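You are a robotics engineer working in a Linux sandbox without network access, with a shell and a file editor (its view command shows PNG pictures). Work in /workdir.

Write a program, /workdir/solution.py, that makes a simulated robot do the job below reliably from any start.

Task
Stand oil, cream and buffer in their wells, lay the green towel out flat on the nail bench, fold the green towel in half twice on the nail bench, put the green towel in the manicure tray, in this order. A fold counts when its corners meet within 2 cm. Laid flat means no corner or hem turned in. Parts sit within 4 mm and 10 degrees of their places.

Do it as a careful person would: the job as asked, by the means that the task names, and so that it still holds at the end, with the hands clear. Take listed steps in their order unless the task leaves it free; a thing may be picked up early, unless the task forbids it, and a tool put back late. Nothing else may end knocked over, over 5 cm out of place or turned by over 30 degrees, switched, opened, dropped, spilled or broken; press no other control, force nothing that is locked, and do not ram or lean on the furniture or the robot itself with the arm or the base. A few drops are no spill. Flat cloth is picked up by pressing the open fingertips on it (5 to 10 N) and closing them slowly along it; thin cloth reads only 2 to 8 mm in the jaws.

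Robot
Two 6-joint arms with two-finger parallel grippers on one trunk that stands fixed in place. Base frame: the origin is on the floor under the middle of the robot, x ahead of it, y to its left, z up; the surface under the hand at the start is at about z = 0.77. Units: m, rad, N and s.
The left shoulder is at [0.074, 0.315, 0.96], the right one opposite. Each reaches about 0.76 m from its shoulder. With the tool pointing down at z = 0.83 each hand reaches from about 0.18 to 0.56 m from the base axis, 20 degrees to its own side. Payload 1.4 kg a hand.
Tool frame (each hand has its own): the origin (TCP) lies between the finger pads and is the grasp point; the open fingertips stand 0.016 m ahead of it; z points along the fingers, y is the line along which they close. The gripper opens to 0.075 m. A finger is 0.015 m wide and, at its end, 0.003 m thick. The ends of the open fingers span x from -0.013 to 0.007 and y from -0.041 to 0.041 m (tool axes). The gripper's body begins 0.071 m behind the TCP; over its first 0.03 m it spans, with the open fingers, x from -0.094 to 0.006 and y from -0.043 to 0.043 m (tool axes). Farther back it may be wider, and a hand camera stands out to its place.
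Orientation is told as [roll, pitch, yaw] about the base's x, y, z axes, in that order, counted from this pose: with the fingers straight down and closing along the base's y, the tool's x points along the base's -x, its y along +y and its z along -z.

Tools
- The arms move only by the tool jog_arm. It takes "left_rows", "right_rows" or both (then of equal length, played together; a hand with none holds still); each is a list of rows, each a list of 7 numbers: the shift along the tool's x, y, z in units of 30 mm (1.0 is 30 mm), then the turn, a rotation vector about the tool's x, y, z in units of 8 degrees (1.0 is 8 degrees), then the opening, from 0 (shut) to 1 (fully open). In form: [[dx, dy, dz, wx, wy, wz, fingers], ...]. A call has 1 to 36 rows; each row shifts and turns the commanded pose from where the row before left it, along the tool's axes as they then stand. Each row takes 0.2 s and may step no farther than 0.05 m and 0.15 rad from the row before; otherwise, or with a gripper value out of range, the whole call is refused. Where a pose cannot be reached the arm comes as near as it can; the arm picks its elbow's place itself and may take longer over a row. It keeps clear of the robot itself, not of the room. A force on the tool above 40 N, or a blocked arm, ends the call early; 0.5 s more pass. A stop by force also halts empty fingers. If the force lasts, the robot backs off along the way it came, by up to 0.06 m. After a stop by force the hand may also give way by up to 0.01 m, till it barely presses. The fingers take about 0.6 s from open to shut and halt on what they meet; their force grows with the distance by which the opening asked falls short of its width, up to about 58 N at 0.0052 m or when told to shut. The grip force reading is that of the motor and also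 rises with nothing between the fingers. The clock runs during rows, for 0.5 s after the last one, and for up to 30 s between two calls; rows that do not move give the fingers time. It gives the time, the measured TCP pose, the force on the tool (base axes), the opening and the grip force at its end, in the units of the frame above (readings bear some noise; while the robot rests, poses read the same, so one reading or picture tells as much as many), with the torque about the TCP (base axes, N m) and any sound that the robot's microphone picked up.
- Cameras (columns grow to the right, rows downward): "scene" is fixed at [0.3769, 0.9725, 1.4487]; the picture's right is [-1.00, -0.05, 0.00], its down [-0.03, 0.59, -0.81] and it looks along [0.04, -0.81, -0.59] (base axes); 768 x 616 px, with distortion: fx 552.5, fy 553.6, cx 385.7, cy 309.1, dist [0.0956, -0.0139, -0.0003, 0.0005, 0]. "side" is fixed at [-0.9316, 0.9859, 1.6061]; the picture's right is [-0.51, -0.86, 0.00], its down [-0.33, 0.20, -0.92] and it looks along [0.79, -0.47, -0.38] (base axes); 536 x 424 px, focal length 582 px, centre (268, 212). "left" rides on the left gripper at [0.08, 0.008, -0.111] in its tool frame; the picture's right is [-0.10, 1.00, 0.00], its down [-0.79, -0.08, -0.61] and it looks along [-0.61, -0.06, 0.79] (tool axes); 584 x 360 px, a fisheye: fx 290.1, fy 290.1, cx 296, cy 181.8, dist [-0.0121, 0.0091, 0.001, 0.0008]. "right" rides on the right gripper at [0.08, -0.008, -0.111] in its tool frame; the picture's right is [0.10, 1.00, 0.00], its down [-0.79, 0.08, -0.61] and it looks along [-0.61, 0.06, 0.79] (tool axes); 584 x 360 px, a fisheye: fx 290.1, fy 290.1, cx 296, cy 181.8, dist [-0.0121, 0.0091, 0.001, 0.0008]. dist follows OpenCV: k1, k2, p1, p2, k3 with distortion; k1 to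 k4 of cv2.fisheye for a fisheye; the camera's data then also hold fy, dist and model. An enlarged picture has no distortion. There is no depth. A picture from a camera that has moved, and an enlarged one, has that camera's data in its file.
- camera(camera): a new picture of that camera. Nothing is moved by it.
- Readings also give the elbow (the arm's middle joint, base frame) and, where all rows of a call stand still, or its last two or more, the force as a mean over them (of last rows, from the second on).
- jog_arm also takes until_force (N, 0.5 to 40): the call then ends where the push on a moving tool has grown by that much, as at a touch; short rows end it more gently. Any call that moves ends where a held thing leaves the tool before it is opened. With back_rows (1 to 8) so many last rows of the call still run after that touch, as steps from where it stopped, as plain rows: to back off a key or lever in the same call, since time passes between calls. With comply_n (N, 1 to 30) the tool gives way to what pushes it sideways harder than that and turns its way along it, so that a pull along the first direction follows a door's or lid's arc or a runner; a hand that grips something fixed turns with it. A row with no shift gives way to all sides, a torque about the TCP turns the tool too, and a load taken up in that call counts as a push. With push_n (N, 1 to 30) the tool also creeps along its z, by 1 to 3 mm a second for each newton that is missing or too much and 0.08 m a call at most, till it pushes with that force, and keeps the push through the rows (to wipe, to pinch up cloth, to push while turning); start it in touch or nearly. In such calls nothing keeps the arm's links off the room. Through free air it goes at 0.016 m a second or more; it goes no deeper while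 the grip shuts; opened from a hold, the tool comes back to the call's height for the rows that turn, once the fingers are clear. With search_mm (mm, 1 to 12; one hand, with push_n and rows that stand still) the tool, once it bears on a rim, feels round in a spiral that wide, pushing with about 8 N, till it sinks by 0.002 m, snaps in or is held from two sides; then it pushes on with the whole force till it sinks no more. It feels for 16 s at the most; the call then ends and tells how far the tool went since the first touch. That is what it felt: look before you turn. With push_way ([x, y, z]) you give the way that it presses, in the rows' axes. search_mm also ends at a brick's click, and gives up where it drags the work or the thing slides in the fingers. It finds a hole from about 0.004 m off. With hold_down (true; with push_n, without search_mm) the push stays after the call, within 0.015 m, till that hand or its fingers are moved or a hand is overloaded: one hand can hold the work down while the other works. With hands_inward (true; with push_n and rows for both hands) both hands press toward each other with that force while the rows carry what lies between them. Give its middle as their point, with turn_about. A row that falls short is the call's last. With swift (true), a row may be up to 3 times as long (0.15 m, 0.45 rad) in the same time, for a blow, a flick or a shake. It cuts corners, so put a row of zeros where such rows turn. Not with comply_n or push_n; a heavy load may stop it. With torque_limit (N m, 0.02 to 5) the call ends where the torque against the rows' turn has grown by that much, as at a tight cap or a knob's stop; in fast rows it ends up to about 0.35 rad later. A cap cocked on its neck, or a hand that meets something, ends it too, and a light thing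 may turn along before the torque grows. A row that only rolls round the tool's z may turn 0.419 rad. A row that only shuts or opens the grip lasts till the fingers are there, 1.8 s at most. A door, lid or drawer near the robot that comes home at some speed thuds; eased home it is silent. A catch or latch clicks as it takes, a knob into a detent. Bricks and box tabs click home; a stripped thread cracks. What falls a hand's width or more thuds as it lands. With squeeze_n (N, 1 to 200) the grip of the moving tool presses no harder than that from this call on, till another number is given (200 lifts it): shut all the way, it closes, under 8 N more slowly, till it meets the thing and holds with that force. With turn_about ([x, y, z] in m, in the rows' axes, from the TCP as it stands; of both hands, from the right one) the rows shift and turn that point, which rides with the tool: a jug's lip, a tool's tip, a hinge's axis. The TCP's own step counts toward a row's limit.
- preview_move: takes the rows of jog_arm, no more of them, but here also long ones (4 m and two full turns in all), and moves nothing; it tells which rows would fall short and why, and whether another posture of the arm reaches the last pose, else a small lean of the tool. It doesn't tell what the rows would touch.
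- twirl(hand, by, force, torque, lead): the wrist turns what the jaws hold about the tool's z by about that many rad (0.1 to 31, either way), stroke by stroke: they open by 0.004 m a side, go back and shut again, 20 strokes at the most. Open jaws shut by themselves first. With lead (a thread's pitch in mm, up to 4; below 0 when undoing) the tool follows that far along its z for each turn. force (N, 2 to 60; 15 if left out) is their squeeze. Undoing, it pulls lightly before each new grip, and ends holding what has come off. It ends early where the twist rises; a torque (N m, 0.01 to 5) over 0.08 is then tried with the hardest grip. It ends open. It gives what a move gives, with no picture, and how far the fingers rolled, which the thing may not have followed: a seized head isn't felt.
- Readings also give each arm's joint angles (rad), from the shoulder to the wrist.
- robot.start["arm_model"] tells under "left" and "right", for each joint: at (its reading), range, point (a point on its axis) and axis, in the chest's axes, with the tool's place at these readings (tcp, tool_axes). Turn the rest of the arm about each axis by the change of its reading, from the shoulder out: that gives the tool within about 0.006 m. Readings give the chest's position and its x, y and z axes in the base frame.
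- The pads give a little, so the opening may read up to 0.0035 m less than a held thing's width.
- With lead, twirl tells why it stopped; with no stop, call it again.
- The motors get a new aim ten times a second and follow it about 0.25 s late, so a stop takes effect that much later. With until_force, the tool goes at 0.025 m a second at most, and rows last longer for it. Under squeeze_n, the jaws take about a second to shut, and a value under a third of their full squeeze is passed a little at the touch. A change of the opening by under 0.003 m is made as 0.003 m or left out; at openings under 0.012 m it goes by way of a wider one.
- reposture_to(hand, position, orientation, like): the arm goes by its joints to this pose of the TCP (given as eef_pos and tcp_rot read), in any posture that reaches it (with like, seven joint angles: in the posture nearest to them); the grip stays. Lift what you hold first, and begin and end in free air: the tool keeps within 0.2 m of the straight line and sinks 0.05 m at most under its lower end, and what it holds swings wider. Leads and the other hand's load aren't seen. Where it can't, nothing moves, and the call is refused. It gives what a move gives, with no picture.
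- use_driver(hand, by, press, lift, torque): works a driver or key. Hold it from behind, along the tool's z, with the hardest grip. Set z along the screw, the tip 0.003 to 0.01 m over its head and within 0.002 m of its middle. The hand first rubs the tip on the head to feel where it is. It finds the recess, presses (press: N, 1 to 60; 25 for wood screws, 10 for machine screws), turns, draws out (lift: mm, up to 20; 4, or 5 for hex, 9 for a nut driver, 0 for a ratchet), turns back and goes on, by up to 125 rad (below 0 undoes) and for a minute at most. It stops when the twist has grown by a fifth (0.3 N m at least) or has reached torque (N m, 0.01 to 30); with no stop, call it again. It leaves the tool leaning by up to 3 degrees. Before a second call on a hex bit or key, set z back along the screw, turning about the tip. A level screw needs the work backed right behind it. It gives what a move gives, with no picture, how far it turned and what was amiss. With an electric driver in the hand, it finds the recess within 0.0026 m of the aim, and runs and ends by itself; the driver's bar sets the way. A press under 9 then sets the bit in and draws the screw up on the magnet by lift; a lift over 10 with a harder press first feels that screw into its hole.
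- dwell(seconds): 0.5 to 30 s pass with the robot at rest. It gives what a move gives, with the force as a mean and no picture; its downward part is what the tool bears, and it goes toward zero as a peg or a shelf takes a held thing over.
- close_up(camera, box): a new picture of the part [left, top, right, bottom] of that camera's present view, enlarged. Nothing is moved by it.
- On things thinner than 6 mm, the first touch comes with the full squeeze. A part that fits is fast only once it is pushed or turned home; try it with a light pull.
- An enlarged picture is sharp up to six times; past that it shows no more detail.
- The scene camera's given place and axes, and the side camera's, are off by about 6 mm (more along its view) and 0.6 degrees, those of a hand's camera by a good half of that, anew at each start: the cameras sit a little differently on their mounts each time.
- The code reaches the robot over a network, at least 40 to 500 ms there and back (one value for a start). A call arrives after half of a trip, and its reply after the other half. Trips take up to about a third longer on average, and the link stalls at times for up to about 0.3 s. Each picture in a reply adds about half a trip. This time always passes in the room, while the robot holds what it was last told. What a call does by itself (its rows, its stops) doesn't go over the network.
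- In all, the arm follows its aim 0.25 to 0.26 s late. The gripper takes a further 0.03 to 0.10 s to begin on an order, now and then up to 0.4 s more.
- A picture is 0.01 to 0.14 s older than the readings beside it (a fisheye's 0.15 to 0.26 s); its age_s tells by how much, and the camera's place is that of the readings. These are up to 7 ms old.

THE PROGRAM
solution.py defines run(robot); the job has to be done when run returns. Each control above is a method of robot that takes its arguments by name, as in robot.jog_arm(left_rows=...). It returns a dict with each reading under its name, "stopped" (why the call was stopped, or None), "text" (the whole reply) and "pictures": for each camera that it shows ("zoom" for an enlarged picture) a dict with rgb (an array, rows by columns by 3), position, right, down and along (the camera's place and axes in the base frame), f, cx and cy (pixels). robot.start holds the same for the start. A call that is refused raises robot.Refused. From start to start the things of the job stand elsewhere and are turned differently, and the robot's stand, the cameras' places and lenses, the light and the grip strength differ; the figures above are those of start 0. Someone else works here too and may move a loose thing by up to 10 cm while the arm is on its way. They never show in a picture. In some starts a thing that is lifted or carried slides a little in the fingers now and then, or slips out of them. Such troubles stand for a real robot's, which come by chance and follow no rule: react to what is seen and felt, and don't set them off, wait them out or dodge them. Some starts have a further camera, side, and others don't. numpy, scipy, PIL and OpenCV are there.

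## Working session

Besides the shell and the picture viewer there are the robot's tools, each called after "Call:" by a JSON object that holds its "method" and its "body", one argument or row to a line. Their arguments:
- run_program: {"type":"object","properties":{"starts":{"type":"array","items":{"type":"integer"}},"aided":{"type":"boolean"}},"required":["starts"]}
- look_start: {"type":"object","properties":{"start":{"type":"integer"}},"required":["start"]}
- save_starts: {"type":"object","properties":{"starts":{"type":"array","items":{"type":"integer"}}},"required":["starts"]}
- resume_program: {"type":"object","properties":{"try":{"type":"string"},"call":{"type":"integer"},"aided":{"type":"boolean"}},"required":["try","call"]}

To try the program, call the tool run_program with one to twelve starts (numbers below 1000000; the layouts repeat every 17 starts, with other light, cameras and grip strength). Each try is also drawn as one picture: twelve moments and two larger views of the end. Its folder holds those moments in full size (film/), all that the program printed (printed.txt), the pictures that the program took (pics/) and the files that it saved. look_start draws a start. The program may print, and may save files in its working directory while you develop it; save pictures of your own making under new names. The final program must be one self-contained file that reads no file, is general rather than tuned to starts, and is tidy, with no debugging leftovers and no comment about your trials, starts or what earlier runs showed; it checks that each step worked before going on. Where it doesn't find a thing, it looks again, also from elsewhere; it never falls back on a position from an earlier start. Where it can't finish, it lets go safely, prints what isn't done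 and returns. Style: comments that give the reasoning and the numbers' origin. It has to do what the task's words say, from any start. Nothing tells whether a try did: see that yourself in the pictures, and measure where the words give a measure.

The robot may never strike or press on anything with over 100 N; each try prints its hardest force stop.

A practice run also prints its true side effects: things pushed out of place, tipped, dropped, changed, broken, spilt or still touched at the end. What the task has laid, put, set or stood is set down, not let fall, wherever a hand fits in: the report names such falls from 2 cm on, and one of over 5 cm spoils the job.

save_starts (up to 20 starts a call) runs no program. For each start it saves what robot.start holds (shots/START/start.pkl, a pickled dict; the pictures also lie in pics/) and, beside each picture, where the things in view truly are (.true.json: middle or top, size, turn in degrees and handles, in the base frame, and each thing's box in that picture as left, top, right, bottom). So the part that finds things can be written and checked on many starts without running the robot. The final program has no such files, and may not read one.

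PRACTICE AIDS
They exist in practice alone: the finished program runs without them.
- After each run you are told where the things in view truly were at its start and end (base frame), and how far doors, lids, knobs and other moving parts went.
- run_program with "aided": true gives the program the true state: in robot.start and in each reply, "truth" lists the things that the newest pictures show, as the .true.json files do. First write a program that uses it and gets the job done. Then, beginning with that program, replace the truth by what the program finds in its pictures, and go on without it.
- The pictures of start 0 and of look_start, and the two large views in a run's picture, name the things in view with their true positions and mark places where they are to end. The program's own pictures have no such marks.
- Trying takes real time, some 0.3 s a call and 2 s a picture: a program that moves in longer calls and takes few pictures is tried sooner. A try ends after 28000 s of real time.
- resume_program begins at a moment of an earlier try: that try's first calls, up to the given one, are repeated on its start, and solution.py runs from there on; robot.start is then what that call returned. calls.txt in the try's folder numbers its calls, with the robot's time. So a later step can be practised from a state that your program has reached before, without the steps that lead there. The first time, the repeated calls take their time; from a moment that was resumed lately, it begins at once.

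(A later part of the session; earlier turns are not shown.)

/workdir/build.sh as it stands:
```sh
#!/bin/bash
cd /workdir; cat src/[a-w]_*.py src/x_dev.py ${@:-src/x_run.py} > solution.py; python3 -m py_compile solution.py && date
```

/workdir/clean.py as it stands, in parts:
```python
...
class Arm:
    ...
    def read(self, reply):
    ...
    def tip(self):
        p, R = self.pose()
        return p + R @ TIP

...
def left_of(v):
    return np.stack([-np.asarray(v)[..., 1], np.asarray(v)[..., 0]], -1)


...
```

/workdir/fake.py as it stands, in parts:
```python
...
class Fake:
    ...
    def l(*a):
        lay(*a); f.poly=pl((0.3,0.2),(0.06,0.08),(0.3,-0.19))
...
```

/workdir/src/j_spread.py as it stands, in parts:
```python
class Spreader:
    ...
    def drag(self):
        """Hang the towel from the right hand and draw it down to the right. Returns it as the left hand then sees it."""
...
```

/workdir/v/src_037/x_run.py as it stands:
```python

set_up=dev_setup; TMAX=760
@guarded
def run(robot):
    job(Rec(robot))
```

```bash
cd /workdir && cat src/k_fold.py src/m_main.py src/x_run.py src/x_dev.py
```

```text
class Folder:
    """Folds the flat towel twice and puts it in the tray."""

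    INSET = 0.03    # how far from the short hems the first fold is pinched
    # The second fold leaves the outer layer 2 cm behind the inner one, as it has farther to go round. Pinches that
    # are turned by this much (rad) slide the halves of the first fold along each other, which makes up for half of it.
    SKEW = 0.22
    TILT = -0.28    # rad: at the packet's fold, this brings the outer fingertip lower than the inner by its thickness

    def __init__(self, hands, tray, standing):
        self.hands, self.rig, self.bench, self.tray, self.standing = hands, hands.rig, hands.bench, tray, standing
        # The once folded towel is laid where the right hand reaches its left end and the left hand its middle.
        self.home = np.array([min(self.bench.edge + 0.11, 0.5), min(-0.14, tray.box(0)[:, 1].min() - LONG / 2 - 0.042)])
        self.packet = None  # about where the twice folded towel lies

    @staticmethod
    def axes(cloth):
        """The middle of the towel's rectangle, the way of its longer sides (to the left), and its length and width."""
        a, b, c, _ = corners = cloth.rectangle()
        long, short = sorted([a - b, c - b], key=np.linalg.norm, reverse=True)
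        return corners.mean(0), unit(long) * np.sign(long[1]), np.linalg.norm(long), np.linalg.norm(short)

    def checked(self, cloth, lengths, widths, what):
        """The towel, if it makes a full rectangle of about this size. Layers that do not meet make it larger."""
        _, _, length, width = self.axes(cloth)
        log(what, mm([length, width]), 'fill %.2f' % (cloth.area / length / width), pairs(), tw())
        if not (lengths[0] < length < lengths[1] and widths[0] < width < widths[1] and cloth.area > 0.8 * length * width):
            raise Lost("the towel is not %s" % what)
        return cloth

    def see_flat(self):
        cloth = Spreader(self.hands).inspect()
        if not Spreader.is_flat(cloth):
            raise Lost("the towel no longer lies flat")
        return cloth

    def first_fold(self, cloth):
        """Long hem onto long hem, with both hands.

        A pinch leaves a ripple that would spoil the corners' meeting, so the towel is pinched on the line of the fold.
        Lifted, its halves hang side by side with their corners free, and they are drawn down onto the bench together.
        """
        hands, rig = self.hands, self.rig
        middle, along, _, _ = self.axes(cloth)
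        ahead = -left_of(along)
        places = {}
        for arm in rig.arms:
            xy = middle + arm.side * along * (LONG / 2 - self.INSET)
            places[arm] = xy, hands.steady(arm, [at(xy, BENCH_Z + h) for h in (-0.01, 0.03)], heading(-arm.side * along) + self.SKEW)
        hands.hover(places, hands.OPENING)
        for arm, (xy, R) in places.items():
            near, outward = Cloth([rig.look(arm)]), arm.side * along
            centre, end = near.centre(xy, ahead, 0.018), near.border(xy - 0.02 * outward, outward, 0.03)
            if true('green towel'): C = corners(); ends = C[np.argsort(C[:, 1] * arm.side)[2:], :2]; log(' true', mm(np.dot(ends.mean(0) - centre, ahead)), mm(dist(*ends)))  #DEV
            log(' free', [mm(c) for c, _, _ in near.free_corners()])
            log(' centre', arm.name, mm(centre - xy), 'inset', mm(dist(end, xy)), 'width', mm(dist(near.border(xy, ahead, 0.018), near.border(xy, -ahead, 0.018))))
            if dist(centre, xy) > 0.025 or abs(np.dot(end - xy, outward) - self.INSET) > 0.025:
                raise Lost("the towel has been moved")
            places[arm] = centre, R
        hands.lift({arm: (xy, R, (0, 0)) for arm, (xy, R) in places.items()}, 0.003, 0.003)
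        span, depth = dist(*(xy for xy, _ in places.values())), SHORT / 2 - hands.OPENING / 2
        routes = {}
        for arm, (xy, R) in places.items():
            end, R = self.home + [-0.07, arm.side * span / 2], rot_z(-self.SKEW) @ R
            # The way down is shallow while the hems touch, so that both halves trail and neither can splay forward.
            routes[arm] = [hands.slanted(arm, at(xy, BENCH_Z + depth + 0.045), R)] + [
                hands.slanted(arm, at(end + [back, 0], BENCH_Z + h), rot_z(-heading(ahead)) @ R) for back, h in (
                    (depth + 0.08, depth + 0.05), (depth + 0.075, depth + 0.035), (depth - 0.025, depth - 0.025),
                    (0.03, 0.035), (0, 0.012))]
        hands.convey({arm: route[:2] for arm, route in routes.items()}, 0.12, rest=3)
        log(' hangs', [mm(a.gap) for a in rig.arms], [mm(a.tip()) for a in rig.arms], [round(np.degrees(a.lean())) for a in rig.arms], tw())
        hands.convey({arm: route[2:] for arm, route in routes.items()}, 0.1)
        log(' down', [mm(a.tip()) for a in rig.arms], tw())
        hands.release(rig.arms, 0.04)

    def see_strip(self):
        places = {arm: self.home + [-0.02, 0.16 * arm.side] for arm in self.rig.arms}
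        cloth = self.hands.survey(places, CLOTH_Z + 0.003, 0.0)
        zoom(self.rig, self.rig.left, cloth.rectangle()[3]); zoom(self.rig, self.rig.right, cloth.rectangle()[2])  #DEV
        return self.checked(cloth, (0.39, 0.445), (0.125, 0.168), "folded once")

    def second_fold(self, cloth):
        """Short hem onto short hem: the right hand turns the left half over like a page, and the other stays as it lies.

        One finger stands on the bench beyond the hem and sweeps both layers up against the other, which pins them.
        """
        hands, rig, arm = self.hands, self.rig, self.rig.right
        opening, reach, inset = 0.07, 0.063, 0.042   # the inner finger stands so far from the short and the long hem
        along = self.axes(cloth)[1]
        start, goal = (cloth.extreme(side * along - left_of(along)) for side in (1, -1))
        along = unit(start - goal)
        ahead = -left_of(along)
        place = lambda: start - inset * ahead - along * (reach - opening / 2)
        yaw = heading(ahead)
        # Some lean keeps the hand's body from the extractor at the end of the turn.
        lean = max(hands.least_lean(arm, [(at(place() + 0.01 * along, BENCH_Z + h), yaw, -0.05) for h in (-0.01, 0.04)]), 0.25)
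        R = hands.tilted(yaw, lean, -0.05)
        rig.park(rig.left)
        hands.hover({arm: (place(), R)}, opening)
        start = Cloth([rig.look(arm)], CLOTH_Z + 0.003).box_corner(start, along, ahead)
        if true('green towel'): C = corners()[:, :2]; log(' start', mm(start), mm((C - start) @ along), mm((C - start) @ ahead), 'lean %.0f' % np.degrees(lean))  #DEV
        hands.lift({arm: (place(), R, -along * opening / 2)}, 0.005, 0.006, 0.018)
        spot, held = hands.pinched[arm], start - hands.pressed[arm] + along * opening / 2
        # By as much as the hand fell short of its sweep, the towel has been dragged to the left.
        goal = goal + along * (opening / 2 - np.dot(hands.pressed[arm] - spot, along))
        # Let go, the hem springs out to 18 mm less than the length it was held by, and 2 mm ahead (both measured).
        end = lambda: goal + along * (np.dot(held, along) - 0.018) - ahead * (np.dot(held, ahead) + 0.002)
        # The arc keeps inside the circle round the fold, so that the lower half is never pulled at.
        arc = lambda *stops: [hands.pose(at(spot + s * (end() - spot), BENCH_Z + h), hands.tilted(yaw, lean, tilt))
                              for s, h, tilt in stops]
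        hands.convey({arm: arc((0.15, 0.055, 0), (0.4, 0.08, 0), (0.6, 0.08, 0))}, 0.1, rest=2)
        log(' mid', mm(arm.gap), 'held', mm(held), tw())
        try:
            if arm.gap < 0.006:
                raise Lost("a layer slipped from the fingers")
            goal = Cloth([rig.look(arm)], CLOTH_Z + 0.003).box_corner(goal, -along, ahead)
        except Lost:
            hands.convey({arm: arc((0.4, 0.08, 0), (0.15, 0.055, 0), (0, 0.02, 0))}, 0.1)
            raise
        if true('green towel'): C = corners()[:, :2]; log(' goal', mm(goal), mm((C - goal) @ along), mm((C - goal) @ ahead))  #DEV
        route = arc((0.82, 0.06, 0.5), (0.94, 0.035, 0.8), (1, 0.016, 0.8))
        hands.convey({arm: route}, 0.1)
        rig.settle({arm: route[-1]}, 0.003, 1)
        log(' down', mm(arm.gap), mm(arm.tip() - at(end(), BENCH_Z)), tw())
        # Freed, the pinched hem springs open. The lower finger is then drawn out from under it.
        hands.release([arm], opening, {arm: UP}, at(-opening * along, 0.01))
        self.packet = goal + along * LONG / 4 - ahead * SHORT / 4

    def see_packet(self, slack=0.012):
        """The twice folded towel. Once it has been handled, or lies higher in the tray, it may look larger."""
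        arm = self.rig.right if self.packet[1] < 0 else self.rig.left
        self.rig.park(self.rig.other(arm))
        cloth = self.hands.survey({arm: self.packet}, CLOTH_Z + 0.01, 0.0, twice=True)
        self.packet = self.axes(cloth)[0]
        zoom(self.rig, arm, cloth.rectangle()[2])  #DEV
        return self.checked(cloth, (0.185 - slack, 0.228 + slack), (0.125 - slack, 0.172 + slack), "folded twice")

    def into_tray(self, cloth):
        """Take the packet by its fold, which holds all layers together, and draw it over the rim into the open part."""
        hands, rig, arm, opening = self.hands, self.rig, self.rig.left, 0.055
        tray = self.tray = track_tray(rig, self.tray)[0]
        middle, along, length, _ = self.axes(cloth)
        # One finger stands on the bench beside the fold and pushes it up against the other, which pins the packet.
        yaw, xy = heading(-left_of(along)), middle + along * (length / 2 + 0.012 - opening / 2)
        lean = hands.least_lean(arm, [(at(xy - along * back, BENCH_Z + h), yaw, self.TILT)
                                      for back in (0, 0.03) for h in (-0.005, 0.035)])
        R = hands.tilted(yaw, lean, self.TILT)
        if clearance(hand_points(*hands.pose(at(xy, BENCH_Z + 0.008), R), opening), self.standing) < 0.003:
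            raise Lost("the hand has no room beside the towel")
        hands.hover({arm: (xy, R)}, opening, 0.06)
        near = Cloth([rig.look(arm)], BENCH_Z + 0.014)
        seen = near.border(xy - 0.03 * along, along, 0.02) + along * (0.012 - opening / 2)
        log(' fold', mm(seen - xy), 'lean', round(np.degrees(lean)))
        if dist(seen, xy) > 0.03:
            raise Lost("the towel has been moved")
        hands.lift({arm: (seen, R, -along * opening / 2)}, 0.008, 0.006)
        route, last = self.way_in(tray, hands.pinched[arm], along, length, lean)
        try:
            hands.convey({arm: route}, 0.12)
            log(' enters', mm(arm.gap), tw())
            hands.convey({arm: last}, 0.08)
        finally:
            self.packet = arm.tip()[:2] - 0.07 * along
        log(' down', mm(arm.tip()), tw())
        hands.release([arm], 0.028)

    def way_in(self, tray, spot, along, length, lean):
        """The poses by which the left hand draws the packet from a spot into the tray, and those that set it down."""
        hands, arm = self.hands, self.rig.left
        quarters = round(tray.yaw / (np.pi / 2))
        yaw = tray.yaw - quarters * np.pi / 2
        inward, goal = way(yaw + np.pi / 2), tray.to_base(tray.OPEN_MIDDLE)[:2]
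        # The hems trail 3 cm less than the packet's length behind the fingers, and have to clear the rim.
        stop = max(length / 2, length + 0.006 - tray.OPEN_HALF[1 - quarters % 2]) - 0.03
        stops = [(goal + s * inward, h) for s, h in ((-0.17, 0.065), (0.0, 0.06), (stop - 0.015, 0.045), (stop, 0.026))]
        stops = [(xy, h) for xy, h in stops[:2] if np.dot(xy - spot, inward) > 0.06] + stops[2:]
        # A trailing end follows late, so the hand swings a little beyond the tray's line first.
        if np.dot(stops[0][0] - spot, inward) > 0.15:
            aside = np.dot(goal - spot, left_of(inward))
            stops.insert(0, (spot + 0.11 * inward + 1.2 * aside * left_of(inward), 0.06))
        before = [hands.slanted(arm, at(xy, BENCH_Z + h), hands.tilted(yaw, lean, self.TILT))
                  for xy, h in stops if np.dot(xy - goal, inward) < -0.1]
        # The hand's axes change no more than it takes to keep 15 mm from the things in the wells, and off the mirror.
        options = []
        for new, tilt in itertools.product(np.arange(0, hands.MOST_LEAN, 0.025), (self.TILT, 0.0, 0.15)):
            poses = [hands.pose(at(xy, BENCH_Z + h), hands.tilted(yaw, new, tilt)) for xy, h in stops[len(before):]]
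            if min(arm.room(*pose) for pose in poses[-2:]) > 0:
                clear = min(clearance(hand_points(*pose, 0.028), self.standing) for pose in poses[-2:])
                options.append((min(clear, 0.015) - 0.002 * (abs(new - lean) + tilt), poses))
        if not options:
            raise Lost("the tray is out of the left hand's reach")
        poses = before + max(options, key=lambda option: option[0])[1]
        log(' way in', 'lean %.2f' % lean, np.round(poses[-1][1][:, 2], 2), mm(max(o[0] for o in options)), mm(stop))
        start = hands.slanted(arm, at(spot + 0.03 * along, BENCH_Z + 0.05), hands.tilted(heading(-left_of(along)), lean, self.TILT))
        return [start] + poses[:-1], poses[-1:]

    def in_tray(self, cloth):
        """Whether the packet lies within the tray's walls, and keeps off the wells."""
        own = self.tray.to_own(cloth.outline)
        log(' beyond', mm(own.min(0)), mm(own.max(0)))
        return np.all(abs(own) < Tray.HALF + 0.002) and own[:, 1].max() < Tray.WELLS["cream"][1] - 0.01

    def repeat(self, see, step, cloth=None):
        """Do a step, and again if it fails but leaves the towel in shape; see() objects if it does not."""
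        for _ in range(3):
            cloth = cloth or see()
            try:
                return step(cloth)
            except Lost as lost:
                print("Trying again, as", lost)
                self.hands.put_down()
                cloth = None
        raise Lost("the towel cannot be taken up")

    def run(self, done):
        """Do the towel's steps, and note each in done. If a fold goes wrong, the towel is laid out flat again."""
        first = len(done)
        for _ in range(6):
            del done[first:]
            cloth = Spreader(self.hands).run()
            done.append("flat")
            checkpoint(self.rig, 'flat%d' % _)  #DEV
            try:
                self.repeat(self.see_flat, self.first_fold, cloth)
                self.repeat(self.see_strip, self.second_fold)
                cloth = self.see_packet(0.0)
                done.append("folded")
                checkpoint(self.rig, 'packet', packet=self.packet)  #DEV
                for _ in range(3):
                    self.repeat(self.see_packet, self.into_tray, cloth)
                    cloth = self.see_packet()
                    if self.in_tray(cloth):
                        done.append("in the tray")
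                        return
                raise Trouble("the towel does not lie within the tray")
            except Lost as lost:
                print("Trying again, as", lost)
                self.hands.put_down()
        del done[first:]
        raise Trouble("the folds do not come out right")


# ------------------------------------------------------------------------------------------------ the job

STEPS = ["oil, cream and buffer stood in their wells", "the towel laid out flat", "the towel folded twice",
         "the towel put in the tray"]


def set_up(rig):
    """Calibrate, and take the measure of the bench. Returns the tray and the bench."""
    tray, views = calibrate(rig)
    bench = Bench(views, tray)
    for arm in rig.arms:
        arm.fence[1] = bench.mirror_end
    dev_gauge(rig, tray, bench)  #DEV
    return tray, bench


def job(robot):
    rig, done, hands = Rig(robot), [], None
    RIG[0] = rig  #DEV
    try:
        tray, bench = set_up(rig)
        stander = Stander(rig, tray, bench)
        stander.run()
        done.append("stood")
        checkpoint(rig, 'stood')  #DEV
        standing = [item.solid() for item in stander.items]
        hands = Hands(rig, bench, [bench.extractor] + stander.tray.solids() + standing)
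        Folder(hands, stander.tray, standing).run(done)
        # Whatever has left its well in the meantime is stood there again.
        done.remove("stood")
        stander.run()
        done.append("stood")
    except (Trouble, robot.Refused) as trouble:
        print("Stopped:", trouble)
    try:
        if hands:
            hands.put_down()
        rig.park()
    except (Trouble, robot.Refused) as trouble:
        print("The hands could not be drawn back:", trouble)
    missing = [step for step, key in zip(STEPS, ("stood", "flat", "folded", "in the tray")) if key not in done]
    print("Not done: " + "; ".join(missing) if missing else "The job is done.")

TMAX=880
@guarded
def run(robot):
    job(Rec(robot))

# ---- development only
import pickle, time, os
np.set_printoptions(precision=4,suppress=True,linewidth=200)
RIG=[None]; LOG=[]; T0=time.time(); D=np.radians
def log(*a):
    r=RIG[0]
    with open('log.txt','a') as f: print('%6.1f %4d #%d'%(r.reply.get('time',0) if r else 0,time.time()-T0,r.robot.n if r else 0),*a,file=f)
def mm(v): return np.round(np.asarray(v)*1000,1)
def true(name,rig=None):
    for t in (rig or RIG[0]).robot.truth:
        if t['name']==name and 'top' not in t: return t
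def keep(name,obj): pickle.dump(obj,open(name+'.pkl','wb'))
def cal_state(rig): return [(a.offset,a.shift,a.mount_turn,a.mount_shift) for a in rig.arms],rig.scene_turn,rig.scene_shift
def set_cal(rig,st):
    for a,s in zip(rig.arms,st[0]): a.offset,a.shift,a.mount_turn,a.mount_shift=s
    rig.scene_turn,rig.scene_shift=st[1:]
class Rec:
    """counts calls, keeps the truth and the readings"""
    def __init__(s,robot,start=None,n=0):
        s.r=robot; s.start=start or robot.start; s.n=n; s.Refused=robot.Refused; s.truth=robot.start.get('truth',[]); s.rows=[]
    def __getattr__(s,name):
        f=getattr(s.r,name)
        def call(**k):
            r=f(**k); s.n+=1
            if r.get('truth'):
                new={(t['name'],'top' in t) for t in r['truth']}
                s.truth=list(r['truth'])+[t for t in s.truth if (t['name'],'top' in t) not in new]
            return r
        return call
def sid(robot):
    p=np.array(robot.start['pictures']['scene']['position']); return '%s'%('_'.join('%.4f'%v for v in p))
def checkpoint(rig,tag,**extra):
    st={k:v for k,v in rig.robot.start.items()}
    keep('ck_'+tag,dict(start=st,n=rig.robot.n,cal=cal_state(rig),cmd=[(a.command,a.grip) for a in rig.arms],**extra)); log('checkpoint',tag)
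def resumed(robot,path):
    d=pickle.load(open(path,'rb')); rig=RIG[0]=Rig(Rec(robot,d['start'],d['n'])); set_cal(rig,d['cal'])
    now=robot.start if 'left_eef_pos' in robot.start else rig.robot.dwell(seconds=0.5)
    rig.take(now)
    for a,c in zip(rig.arms,d['cmd']):
        a.command,a.grip=c if c[0] is not None else (a.q+a.SAG,c[1])
    return rig,d
def variant(name):
    k=0
    while True:
        try: os.close(os.open('/workdir/cache/var_%s_%d'%(name,k),os.O_CREAT|os.O_EXCL)); return k
        except FileExistsError: k+=1
def dev_setup(rig):
    """calibrate, or take it from the cache of this very start (development only)"""
    key='/workdir/cache/c_%s.pkl'%sid(rig.robot)
    if os.path.exists(key):
        st,tp,ty,bd,fence=pickle.load(open(key,'rb')); set_cal(rig,st); log('cached'); tray=Tray(tp[:2],ty)
        bench=Bench.__new__(Bench); bench.__dict__.update(bd); bench.extractor=Solid.__new__(Solid); bench.extractor.__dict__.update(bd['extractor'])
        for a in rig.arms: a.fence=np.array([tray.p[0]+Tray.MIRROR,fence[1]])
        bench.tray_side=tray.box(0)[:,1].min()
    else:
        tray,views=calibrate(rig); bench=Bench(views,tray)
        for a in rig.arms: a.fence[1]=bench.mirror_end
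        data=pickle.dumps((cal_state(rig),tray.p,tray.yaw,dict(bench.__dict__,extractor=bench.extractor.__dict__),rig.left.fence)); open(key,'wb').write(data)
    dev_gauge(rig,tray,bench,False)
    return tray,bench
def dev_gauge(rig,tray,bench,save=True):
    if save: open('/workdir/cache/c_%s.pkl'%sid(rig.robot),'wb').write(pickle.dumps((cal_state(rig),tray.p,tray.yaw,dict(bench.__dict__,extractor=bench.extractor.__dict__),rig.left.fence)))
    T=true('manicure tray'); top=[t for t in rig.robot.truth if t['name']=='nail bench']
    if T and top:
        turn=wrap(tray.yaw-D(T['yaw'])); GAUGE[:]=[rot_z(turn),tray.p-rot_z(turn)@at(T['centre'][:2],tray.p[2])]
        top=gauge(top[0]['top'])
        log('bench edge',mm(bench.edge-top[0]+0.215),'middle',mm(bench.middle-top[1]),'mirror',mm(bench.mirror_end-top[1]-0.26),'gauge %.1f'%np.degrees(turn))
GAUGE=[np.eye(3),np.zeros(3)]
def gauge(p): return np.asarray(p)@GAUGE[0].T+GAUGE[1]
def off_corner(xy): return np.linalg.norm(corners()[:,:2]-xy,axis=1).min() if true('green towel') else -1
_look=Rig.look
def look(self,arm=None,at_points=None):
    import sys
    return keepview(_look(self,arm,at_points),TAG.pop() if TAG else sys._getframe(1).f_code.co_name.strip('<>'))
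Rig.look=look; TAG=[]
def corners(rig=None): return gauge(true('green towel',rig)['own_corners'])
def tw():
    t=true('green towel')
    return (str(np.round(corners()*1000-[0,0,770]).astype(int).tolist())+' open %.2f top %.3f'%(t['lies_open'],t['top_z'])+str({k:v for k,v in t.items() if k not in('name','centre','corners','top_z','own_corners','lies_open','box')} or '')) if t else ''
def keepview(v,tag):
    rig=RIG[0]; LOG.append(0)
    pickle.dump(dict(tag=tag,cam=v.arm.name if v.arm else 'scene',pic=v.picture,p=v.p,R=v.R,towel=true('green towel'),poses=[a.pose() for a in rig.arms],gaps=[a.gap for a in rig.arms],gauge=list(GAUGE)),open('s%03d_%s.pkl'%(len(LOG),tag),'wb')); return v
def snap(rig,tag,arm=None,pts=None):
    if SNAP: TAG.append(tag); rig.look(arm,pts)
    return ''
SNAP=False
def resume_any(robot,n,call=0):
    st=pickle.load(open('/workdir/shots/%d/start.pkl'%n,'rb')); rig=RIG[0]=Rig(Rec(robot,st,call)); rig.tray,rig.bench=dev_setup(rig)
    rig.take(rig.robot.dwell(seconds=0.5))
    for a in rig.arms: a.command=a.q+a.SAG; a.grip=0.0 if a.gap<0.016 else min(a.gap/0.075,1)
    return rig

NAMES={'oil':'cuticle oil','cream':'hand cream','buffer':'nail buffer'}
def true_foot(item):
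    t=true(NAMES[item.name]); return gauge(t['centre'])-[0,0,item.height/2] if t else None
def off_item(item):
    t=true(NAMES[item.name])
    if not t or item.foot is None: return None
    return list(mm(item.foot-true_foot(item)))+([round(np.degrees(wrap(item.yaw-heading(GAUGE[0][:,0])-D(t['yaw']),np.pi/2)),1)] if item.square else [])
def snap_item(rig,item,held):
    if not true(NAMES[item.name]): return ''
    snap(rig,'held',rig.left); p,R=rig.left.pose(); t=true(NAMES[item.name])
    return 'true-model %s %s'%(mm(true_foot(item)-p-R@held[0]),{k:v for k,v in t.items() if k not in('name','centre','size','box')})
SWEEP=1; TMAX=900

def guarded(f):
    def run(robot):
        try: f(robot)
        except Trouble as t:
            import traceback; log('TROUBLE',t,[f.name for f in traceback.extract_tb(t.__traceback__)][2:]); print('trouble',t)
        except Exception as e:
            import traceback; open('log.txt','a').write(traceback.format_exc()); print('CRASH',repr(e)[:150])
        log('end')
    return run

def keep_sight(item,views,foot,axes,tray):
    LOG.append(0); t=true(NAMES[item.name])
    keep('g%03d_%s'%(len(LOG),item.name),dict(name=item.name,views=[dict(pic=v.picture,p=v.p,R=v.R,hands=v.hands) for v in views],foot=foot,axes=axes,tray=(tray.p,tray.yaw),true=true_foot(item),t=t)); return ''

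def pairs():
    if not true('green towel'): return ''
    C=corners(); return 'pairs '+' '.join('%d%d:%s'%(a,b,np.round(1000*(C[a]-C[b])).astype(int).tolist()) for a,b in itertools.combinations(range(4),2) if dist(C[a],C[b])<0.1)

def zoom(rig,arm,xy):
    TAG.append('zoom'); rig.look(arm,[at(xy+[a,b],CLOTH_Z+0.01) for a in (-0.09,0.03) for b in (-0.06,0.06)])
import builtins
def print(*a,**k):
    if k: return builtins.print(*a,**k)
    log('PRINT',*a)
    if not str(a[0]).startswith('Trying'): builtins.print(*a)
```

```bash
cd /workdir && cat fake.py && ./build.sh
```

```text
"""A stand-in robot for dry runs: ideal kinematics, no physics. Pictures show a fixed green polygon."""
import sys, pickle, json, numpy as np, cv2, os
from scipy.spatial.transform import Rotation
import solution as S
GAP=[0.0045]
class Fake:
    class Refused(Exception): pass
    def __init__(s,i,poly=None):
        s.start=pickle.load(open(f'/workdir/shots/{i}/start.pkl','rb'))
        s.truth=json.load(open(f'/workdir/shots/{i}/pics/000_scene.true.json'))['things']; s.start['truth']=s.truth
        s.arms={n:S.Arm(n,s.start) for n in S.HANDS}; s.cmd={n:a.reading for n,a in s.arms.items()}
        s.pose=dict(s.cmd); s.gap={n:0.075 for n in S.HANDS}; s.t=0; s.poly=poly; s.rel={}; s.trace=[]
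        for n in S.HANDS:
            v=S.View(s.start['pictures'][n]); p,R=s.cmd[n]; s.rel[n]=(R.T@(v.p-p),R.T@v.R)
    def reply(s,**k):
        r=dict(stopped=None,time=s.t,truth=s.truth,**k)
        for n,(p,R) in s.pose.items():
            ch=s.arms[n].chain; q=ch.solve(p,R); a=np.zeros(7); a[ch.USED]=(q-ch.zero)*ch.sign
            r.update({n+'_eef_pos':list(p),n+'_tcp_rot':list(Rotation.from_matrix(R@S.DOWN.T).as_euler('xyz')),n+'_joint angles':list(a),n+'_opening':s.gap[n],n+'_contact_force':[0,0,0],n+'_moment':[0,0,0]})
        return r
    def jog_arm(s,**k):
        for n in S.HANDS:
            rows=k.get(n+'_rows')
            if not rows: continue
            assert len(rows)<=36
            ch=s.arms[n].chain; q=ch.solve(*s.pose[n])
            for r in rows:
                p,R=s.cmd[n]; assert np.linalg.norm(r[:3])*0.03<=0.05 and np.linalg.norm(r[3:6])*np.radians(8)<=0.15 and 0<=r[6]<=1,r
                s.cmd[n]=(p+R@np.array(r[:3])*0.03,R@S.rot_vec(np.radians(8)*np.array(r[3:6])))
                c=ch.solve(*s.cmd[n])-S.Arm.SAG; q=np.clip(q,c-S.Arm.PLAY,c+S.Arm.PLAY)
                p,R=ch.pose(q); p[2]+=max(0,0.773-(p+R@S.TIP)[2]); s.pose[n]=(p,R); s.gap[n]=max(GAP[0],r[6]*0.075); s.trace.append((n,p,R,s.gap[n]))
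        s.t+=0.2*max(len(k.get(n+'_rows') or []) for n in S.HANDS)+0.7
        return s.reply()
    def dwell(s,seconds): s.t+=seconds; return s.reply()
    def shot(s,n):
        pic=dict(s.start['pictures'][n])
        if n!='scene':
            p,R=s.pose[n]; pic['position']=p+R@s.rel[n][0]; pic['right'],pic['down'],pic['along']=(R@s.rel[n][1]).T
        v=S.View(pic); im=np.empty_like(v.rgb); im[:]=(200,150,90)
        P=np.concatenate([np.linspace(a,b,30) for a,b in zip(s.poly,np.roll(s.poly,-1,0))]); 
        cv2.fillPoly(im,[(np.clip(v.project(np.c_[P,np.full(len(P),0.773)]),-3e3,3e3)*16).astype(np.int32)],(80,130,80),cv2.LINE_AA,4); pic['rgb']=im; return pic
    def camera(s,camera): return dict(pictures={camera:s.shot(camera)},truth=s.truth)
    def close_up(s,camera,box): return dict(pictures={'zoom':s.shot(camera)},truth=s.truth)
def go(i,fn=None):
    d='/tmp/fk%d'%i; os.makedirs(d,exist_ok=True); os.chdir(d); os.system('rm -f '+d+'/*')
    f=Fake(i); b=[t for t in f.truth if t['name']=='nail bench'][0]['top']; tr=[t for t in f.truth if t['name']=='manicure tray'][0]
    e=b[0]-0.215; m=min((tr['centre'][1]-0.145+b[1]-0.26)/2,b[1]-0.02)
    f.poly=np.array([[e+0.02,m-0.2],[e+0.29,m-0.2],[e+0.29,m+0.2],[e+0.02,m+0.2]])
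    S.keepview=lambda v,t:v; S.SNAP=False
    rig=S.RIG[0]=S.Rig(S.Rec(f)); tray=S.Tray(tr['centre'][:2],np.radians(tr['yaw'])); B=S.Bench.__new__(S.Bench); B.edge,B.middle,B.mirror_end,B.tray_side=e,m,b[1]+0.26,tray.box(0)[:,1].min()
    B.extractor=S.Solid([e+0.33,b[1]-0.41],0.845,(0.11,0.153))
    for a in rig.arms: a.fence=np.array([tray.p[0]+0.158,B.mirror_end])
    its=S.items()
    for it in its: it.foot,it.yaw=tray.well(it.name),tray.yaw
    hands=S.Hands(rig,B,[B.extractor]+tray.solids()+[it.solid() for it in its]); f.tray=tray; S.track_tray=lambda rig,tray:(rig.park(),(tray,None))[1]; S.checkpoint=lambda *a,**k:0; S.true=lambda *a:None
    fn(f,hands)
    for nm,so in (('ext',hands.solids[:1]),('tray',hands.solids[1:5]),('items',hands.solids[5:])):
        cl=min((round(1000*S.clearance(S.hand_points(p,R,g),so)),n[0],np.round(p-B.place(0,0),2).tolist()) for n,p,R,g in f.trace[::2])
        if cl[0]<20: print(' ',nm,cl,end='')
    print('  time',round(f.t))
def step(name,fn,*a):
    try: return fn(*a)
    except S.Trouble as t:
        import traceback; print('  ',name,repr(t),[(f.name,f.lineno) for f in traceback.extract_tb(t.__traceback__)][1:])
def rect(x0,x1,y0,y1): return np.array([[x0,y0],[x1,y0],[x1,y1],[x0,y1]])
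def spread(f,h):
    sp=S.Spreader(h); L,R=h.rig.arms; P=f.poly; B=h.bench; pl=lambda *uv: np.array([B.place(u,v)[:2] for u,v in uv])
    c=step('insp',sp.inspect); print('  flat',sp.is_flat(c),end=''); hem=sp.near_hem(c)
    for lay in (sp.lay_outward,sp.lay_inward):
        span=step('near',sp.take_hem,c,hem); step(lay.__name__,lay,span)
    print(' ',[l.split('hangs')[1].strip() for l in open('log.txt') if 'hangs' in l],end='')
    if EXP: return
    drag=sp.drag; lay=sp.join
    def d():
        r=drag(); g=R.tip()[:2]; f.poly=np.array([g+[-0.02,-0.02],g+[0.03,-0.02],g+[0.13,0.33],g+[0.07,0.42],g+[0.0,0.36]]); return r
    def l(*a):
        lay(*a); f.poly=pl((0.3,0.2),(0.06,0.08),(0.3,-0.19))
    sp.drag=d; sp.join=l
    for k in range(3):
        f.poly=pl((0.05,0.05),(0.05,-0.1),(0.22,-0.12),(0.2,0.08)); c=sp.inspect(); step('corner',sp.take_corner,c); step('open',sp.open_out); h.put_down()
    step('corner',sp.take_corner,sp.inspect()); h.carry({R:[(B.place(0.1,0,0.4),None)]}); h.put_down()
def fold(f,h):
    GAP[0]=0.008
    fo=S.Folder(h,f.tray,h.solids[-3:]); c=step('insp',fo.see_flat); marks=[len(f.trace)]
    step('f1',fo.first_fold,c); marks.append(len(f.trace)); x,y=fo.home
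    f.poly=rect(x-0.075,x+0.07,y-0.207,y+0.207); c=fo.see_strip(); step('f2',fo.second_fold,c); marks.append(len(f.trace))
    f.poly=rect(x-0.075,x+0.07,y-0.207,y-0.0); fo.packet=np.array([x,y-0.1]); c=fo.see_packet()
    step('tray',fo.into_tray,c); marks.append(len(f.trace))
    x,y=f.tray.to_base(f.tray.OPEN_MIDDLE)[:2]; f.poly=rect(x-0.07,x+0.07,y-0.135,y+0.07); c=step('see',fo.see_packet)
    if c: print(' in',fo.in_tray(c),end=''); step('again',fo.into_tray,c)
    print('  lean',[[round(np.degrees(fn([np.arccos(-R[2,2]) for n,p,R,g in f.trace[a:b] if g<0.01] or [0]))) for fn in (min,max)] for a,b in zip(marks,marks[1:])],[l.split('way in')[1].strip() for l in open('log.txt') if 'way in' in l],end='')
EXP=int(os.environ.get('EXP',0))
if __name__=='__main__':
    for i in map(int,sys.argv[2:]): print('start',i,end=''); go(i,globals()[sys.argv[1]])
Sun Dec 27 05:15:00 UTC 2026
```

```bash
cd /workdir && python3 - <<'E'
s=open('fake.py').read()
old=s[s.index("    def d():\n"):s.index("    def l(*a):")]
new='''    sv=h.survey
    def d():
        def s2(*a,**k):
            g=R.tip()[:2]; t=sp.trailing; n=S.left_of(t); f.poly=np.array([g-0.02*t+0.02*n,g-0.02*t-0.03*n,g+0.33*t-0.07*n,g+0.42*t,g+0.36*t+0.06*n]); return sv(*a,**k)
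        h.survey=s2
        try: return drag()
        finally: h.survey=sv
'''
open('fake.py','w').write(s.replace(old,new))
E
(python3 fake.py spread 17 10 > /tmp/a1 2>&1 &  python3 fake.py spread 13 6 > /tmp/a2 2>&1; wait); cat /tmp/a1 /tmp/a2
```

```text
start 17  flat True  ['345.0 [6, 6]', 'in 345.0 [42, 42]']  ext (14, 'r', [0.13, -0.38, 0.04])  time 343
start 10  flat True  ['345.0 [10, 10]', 'in 345.0 [69, 68]']  ext (9, 'r', [0.28, -0.17, 0.04])  time 342
start 13  flat True  ['345.0 [6, 6]', 'in 345.0 [50, 50]']  ext (15, 'r', [0.13, -0.4, 0.04])  time 336
start 6  flat True  ['345.0 [7, 7]', 'in 345.0 [46, 46]']  ext (14, 'r', [0.13, -0.34, 0.04])  time 354
```

Call:
{"method": "run_program", "body": {
  "starts": [52,61,64,57,51],
  "aided": true
}}

```text
start 52: the program ran to its end; ended at 502 s after 294 calls; force stops 0; side effects: none; picture: runs/038_start52/film.png
truly, at the start (base frame, m): manicure tray middle [0.469, 0.364, 0.781], turned 91.0 degrees; cuticle oil middle [0.528, 0.44, 0.817], turned 101.0 degrees; hand cream middle [0.515, 0.295, 0.799], turned 76.0 degrees; nail buffer middle [0.544, 0.37, 0.821], turned 103.0 degrees; green towel middle [0.411, -0.439, 0.797], its own corners [[0.45, -0.378, 0.773], [0.304, -0.426, 0.773], [0.338, -0.396, 0.825], [0.535, -0.52, 0.805]], 22% lying open; nail bench top [0.522, -0.085, 0.77], turned -90.0 degrees; manicure tray top [0.499, 0.365, 0.776], turned 91.0 degrees; wax pot middle [0.432, 0.69, 0.804], turned -90.0 degrees; make-up mirror middle [0.682, 0.355, 0.995], turned -90.0 degrees
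truly, at the end (base frame, m): manicure tray middle [0.469, 0.364, 0.781], turned 91.0 degrees; cuticle oil middle [0.366, 0.277, 0.817], turned 141.0 degrees; hand cream middle [0.365, 0.363, 0.799], turned 65.0 degrees; nail buffer middle [0.363, 0.448, 0.821], turned 88.0 degrees; green towel middle [0.503, 0.365, 0.788], its own corners [[0.565, 0.261, 0.788], [0.577, 0.269, 0.798], [0.572, 0.283, 0.798], [0.561, 0.265, 0.781]], 27% lying open; nail bench top [0.522, -0.085, 0.77], turned -90.0 degrees; manicure tray top [0.499, 0.365, 0.776], turned 91.0 degrees; wax pot middle [0.432, 0.69, 0.804], turned -90.0 degrees; pink t-shirt middle [0.459, -0.709, 0.803], its own corners (two of the hem, then the upper outer ends) [[0.45, -0.629, 0.771], [0.46, -0.701, 0.771], [0.359, -0.757, 0.771], [0.531, -0.653, 0.771]], the middle of its top edge [0.434, -0.794, 0.775], 20% lying open; dust extractor switch middle [0.531, -0.59, 0.799], turned to -18.0 degrees (shut -18.0, open 18.0)
truly, parts that move: dust extractor switch turns from -18 (shut) to 18 (open) degrees: -18 at the start, -18 to -18 on the way, -18 at the end; make-up mirror switch turns from -18 (shut) to 18 (open) degrees: -18 at the start, -18 to -18 on the way, -18 at the end; wax heater dial turns from 0 (shut) to 180 (open) degrees: 0 at the start, 0 to 0 on the way, 0 at the end; nail cupboard left door turns from 0 (shut) to 100 (open) degrees: 0 at the start, 0 to 0 on the way, 0 at the end; dust extractor drawer slides from 0 (shut) to 160 (open) mm: -0 at the start, -0 to -0 on the way, -0 at the end; nail drill switch slides from 0 (shut) to 12 (open) mm: -0 at the start, -0 to -0 on the way, -0 at the end; nail cupboard right door turns from 0 (shut) to 100 (open) degrees: 0 at the start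, 0 to 0 on the way, 0 at the end
The job is done.

start 61: the program ran to its end; ended at 693 s after 371 calls; force stops 0; side effects: none; picture: runs/038_start61/film.png
truly, at the start (base frame, m): manicure tray middle [0.561, 0.281, 0.781], turned -89.0 degrees; cuticle oil middle [0.503, 0.205, 0.817], turned -79.0 degrees; hand cream middle [0.515, 0.35, 0.799], turned -104.0 degrees; nail buffer middle [0.486, 0.274, 0.821], turned -77.0 degrees; green towel middle [0.509, -0.331, 0.798], its own corners [[0.555, -0.277, 0.773], [0.404, -0.32, 0.773], [0.422, -0.305, 0.813], [0.614, -0.393, 0.825]], 20% lying open; nail bench top [0.622, -0.035, 0.77], turned -90.0 degrees; manicure tray top [0.531, 0.281, 0.776], turned -89.0 degrees
truly, at the end (base frame, m): manicure tray middle [0.561, 0.281, 0.781], turned -89.0 degrees; cuticle oil middle [0.663, 0.369, 0.817], turned -158.0 degrees; hand cream middle [0.666, 0.284, 0.799], turned -24.0 degrees; nail buffer middle [0.668, 0.198, 0.821], turned -88.0 degrees; green towel middle [0.532, 0.278, 0.788], its own corners [[0.605, 0.177, 0.784], [0.604, 0.174, 0.801], [0.582, 0.197, 0.796], [0.597, 0.182, 0.779]], 27% lying open; nail bench top [0.622, -0.035, 0.77], turned -90.0 degrees; manicure tray top [0.531, 0.281, 0.776], turned -89.0 degrees; pink t-shirt middle [0.559, -0.659, 0.803], its own corners (two of the hem, then the upper outer ends) [[0.55, -0.579, 0.771], [0.561, -0.65, 0.771], [0.459, -0.707, 0.771], [0.631, -0.603, 0.771]], the middle of its top edge [0.535, -0.744, 0.775], 20% lying open
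truly, parts that move: make-up mirror switch turns from -18 (shut) to 18 (open) degrees: -18 at the start, -18 to -18 on the way, -18 at the end; nail cupboard right door turns from 0 (shut) to 100 (open) degrees: 0 at the start, 0 to 0 on the way, 0 at the end; wax heater dial turns from 0 (shut) to 180 (open) degrees: 0 at the start, 0 to 0 on the way, 0 at the end; nail cupboard left door turns from 0 (shut) to 100 (open) degrees: 0 at the start, 0 to 0 on the way, 0 at the end; dust extractor drawer slides from 0 (shut) to 160 (open) mm: -0 at the start, -0 to -0 on the way, -0 at the end; dust extractor switch turns from -18 (shut) to 18 (open) degrees: -18 at the start, -18 to -18 on the way, -18 at the end; nail drill switch slides from 0 (shut) to 12 (open) mm: -0 at the start, -0 to -0 on the way, -0 at the end
The job is done.

start 64: the program ran to its end; ended at 785 s after 455 calls; force stops 0; side effects: none; picture: runs/038_start64/film.png
truly, at the start (base frame, m): manicure tray middle [0.517, 0.395, 0.781], turned -90.0 degrees; cuticle oil middle [0.457, 0.32, 0.817], turned -80.0 degrees; hand cream middle [0.472, 0.465, 0.799], turned -105.0 degrees; nail buffer middle [0.442, 0.39, 0.821], turned -78.0 degrees; green towel middle [0.449, -0.219, 0.796], its own corners [[0.475, -0.154, 0.773], [0.334, -0.21, 0.77], [0.364, -0.189, 0.824], [0.585, -0.247, 0.819]], 23% lying open; nail bench top [0.572, 0.065, 0.77], turned -90.0 degrees; manicure tray top [0.487, 0.395, 0.776], turned -90.0 degrees
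truly, at the end (base frame, m): manicure tray middle [0.517, 0.395, 0.781], turned -90.0 degrees; cuticle oil middle [0.622, 0.48, 0.817], turned -108.0 degrees; hand cream middle [0.621, 0.395, 0.799], turned -25.0 degrees; nail buffer middle [0.621, 0.31, 0.821], turned -89.0 degrees; green towel middle [0.494, 0.38, 0.788], its own corners [[0.552, 0.271, 0.786], [0.543, 0.278, 0.798], [0.554, 0.295, 0.797], [0.559, 0.271, 0.779]], 26% lying open; nail bench top [0.572, 0.065, 0.77], turned -90.0 degrees; manicure tray top [0.487, 0.395, 0.776], turned -90.0 degrees; pink t-shirt middle [0.509, -0.559, 0.803], its own corners (two of the hem, then the upper outer ends) [[0.5, -0.479, 0.771], [0.51, -0.551, 0.771], [0.409, -0.607, 0.771], [0.581, -0.503, 0.771]], the middle of its top edge [0.484, -0.644, 0.775], 20% lying open; blank swatch middle [0.452, -0.785, 0.777], turned -90.0 degrees; dust extractor switch middle [0.581, -0.44, 0.799], turned to -18.0 degrees (shut -18.0, open 18.0)
truly, parts that move: dust extractor switch turns from -18 (shut) to 18 (open) degrees: -18 at the start, -18 to -18 on the way, -18 at the end; make-up mirror switch turns from -18 (shut) to 18 (open) degrees: -18 at the start, -18 to -18 on the way, -18 at the end; nail cupboard right door turns from 0 (shut) to 100 (open) degrees: 0 at the start, 0 to 0 on the way, 0 at the end; dust extractor drawer slides from 0 (shut) to 160 (open) mm: -0 at the start, -0 to -0 on the way, -0 at the end; nail drill switch slides from 0 (shut) to 12 (open) mm: -0 at the start, -0 to -0 on the way, -0 at the end; nail cupboard left door turns from 0 (shut) to 100 (open) degrees: 0 at the start, 0 to 0 on the way, 0 at the end
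The job is done.

start 57: the program ran to its end; ended at 584 s after 370 calls; force stops 0; side effects: none; picture: runs/038_start57/film.png
truly, at the start (base frame, m): manicure tray middle [0.467, 0.283, 0.781], turned -89.0 degrees; cuticle oil middle [0.408, 0.208, 0.817], turned -79.0 degrees; hand cream middle [0.422, 0.353, 0.799], turned -104.0 degrees; nail buffer middle [0.392, 0.278, 0.821], turned -77.0 degrees; green towel middle [0.361, -0.329, 0.787], its own corners [[0.386, -0.251, 0.773], [0.311, -0.335, 0.684], [0.282, -0.391, 0.8], [0.536, -0.298, 0.789]], 28% lying open; nail bench top [0.522, -0.035, 0.77], turned -90.0 degrees; manicure tray top [0.437, 0.283, 0.776], turned -89.0 degrees; wax pot middle [0.432, 0.74, 0.804], turned -90.0 degrees; make-up mirror middle [0.682, 0.405, 0.995], turned -90.0 degrees
truly, at the end (base frame, m): manicure tray middle [0.435, 0.242, 0.781], turned -90.0 degrees; cuticle oil middle [0.54, 0.328, 0.817], turned -108.0 degrees; hand cream middle [0.54, 0.243, 0.799], turned -24.0 degrees; nail buffer middle [0.542, 0.158, 0.821], turned -90.0 degrees; green towel middle [0.421, 0.296, 0.792], its own corners [[0.481, 0.2, 0.803], [0.47, 0.19, 0.785], [0.464, 0.183, 0.779], [0.487, 0.218, 0.806]], 27% lying open; nail bench top [0.522, -0.035, 0.77], turned -90.0 degrees; manicure tray top [0.405, 0.242, 0.776], turned -90.0 degrees; pink t-shirt middle [0.459, -0.659, 0.803], its own corners (two of the hem, then the upper outer ends) [[0.45, -0.579, 0.771], [0.46, -0.651, 0.771], [0.359, -0.707, 0.771], [0.531, -0.603, 0.771]], the middle of its top edge [0.434, -0.744, 0.775], 20% lying open; dust extractor switch middle [0.531, -0.54, 0.799], turned to -18.0 degrees (shut -18.0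, open 18.0); wax pot middle [0.432, 0.74, 0.804], turned -90.0 degrees
truly, parts that move: dust extractor switch turns from -18 (shut) to 18 (open) degrees: -18 at the start, -18 to -18 on the way, -18 at the end; make-up mirror switch turns from -18 (shut) to 18 (open) degrees: -18 at the start, -18 to -18 on the way, -18 at the end; nail cupboard right door turns from 0 (shut) to 100 (open) degrees: 0 at the start, 0 to 0 on the way, 0 at the end; wax heater dial turns from 0 (shut) to 180 (open) degrees: 0 at the start, 0 to 0 on the way, 0 at the end; nail cupboard left door turns from 0 (shut) to 100 (open) degrees: 0 at the start, 0 to 0 on the way, 0 at the end; dust extractor drawer slides from 0 (shut) to 160 (open) mm: -0 at the start, -0 to -0 on the way, -0 at the end; nail drill switch slides from 0 (shut) to 12 (open) mm: -0 at the start, -0 to -0 on the way, -0 at the end
Stopped: the manicure tray cannot be made out
Not done: oil, cream and buffer stood in their wells

start 51: the program ran to its end; ended at 724 s after 486 calls; force stops 0; side effects: none; picture: runs/038_start51/film.png
truly, at the start (base frame, m): manicure tray middle [0.47, 0.443, 0.781], turned 4.0 degrees; cuticle oil middle [0.549, 0.388, 0.817], turned 14.0 degrees; hand cream middle [0.403, 0.394, 0.799], turned -11.0 degrees; nail buffer middle [0.48, 0.368, 0.821], turned 16.0 degrees; green towel middle [0.426, -0.22, 0.792], its own corners [[0.457, -0.15, 0.773], [0.316, -0.203, 0.773], [0.344, -0.318, 0.773], [0.535, -0.262, 0.842]], 26% lying open; nail bench top [0.522, 0.065, 0.77], turned -90.0 degrees; manicure tray top [0.472, 0.413, 0.776], turned 4.0 degrees
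truly, at the end (base frame, m): manicure tray middle [0.47, 0.443, 0.781], turned 4.0 degrees; cuticle oil middle [0.379, 0.543, 0.817], turned 44.0 degrees; hand cream middle [0.47, 0.551, 0.807], turned 14.0 degrees; nail buffer middle [0.548, 0.552, 0.821], turned 3.0 degrees; green towel middle [0.481, 0.412, 0.79], its own corners [[0.559, 0.341, 0.799], [0.533, 0.309, 0.8], [0.549, 0.311, 0.801], [0.545, 0.32, 0.802]], 27% lying open; nail bench top [0.522, 0.065, 0.77], turned -90.0 degrees; manicure tray top [0.472, 0.413, 0.776], turned 4.0 degrees; pink t-shirt middle [0.459, -0.559, 0.803], its own corners (two of the hem, then the upper outer ends) [[0.45, -0.479, 0.771], [0.46, -0.551, 0.771], [0.359, -0.607, 0.771], [0.531, -0.503, 0.771]], the middle of its top edge [0.434, -0.644, 0.775], 20% lying open; dust extractor switch middle [0.531, -0.44, 0.799], turned to -18.0 degrees (shut -18.0, open 18.0); blank swatch middle [0.402, -0.785, 0.777], turned -90.0 degrees
truly, parts that move: dust extractor switch turns from -18 (shut) to 18 (open) degrees: -18 at the start, -18 to -18 on the way, -18 at the end; make-up mirror switch turns from -18 (shut) to 18 (open) degrees: -18 at the start, -18 to -18 on the way, -18 at the end; wax heater dial turns from 0 (shut) to 180 (open) degrees: 0 at the start, 0 to 0 on the way, 0 at the end; nail cupboard left door turns from 0 (shut) to 100 (open) degrees: 0 at the start, 0 to 0 on the way, 0 at the end; dust extractor drawer slides from 0 (shut) to 160 (open) mm: -0 at the start, -0 to -0 on the way, -0 at the end; nail drill switch slides from 0 (shut) to 12 (open) mm: -0 at the start, -0 to -0 on the way, -0 at the end; nail cupboard right door turns from 0 (shut) to 100 (open) degrees: 0 at the start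, 0 to 0 on the way, 0 at the end
Stopped: the towel does not come to lie flat
Not done: the towel laid out flat; the towel folded twice; the towel put in the tray
```

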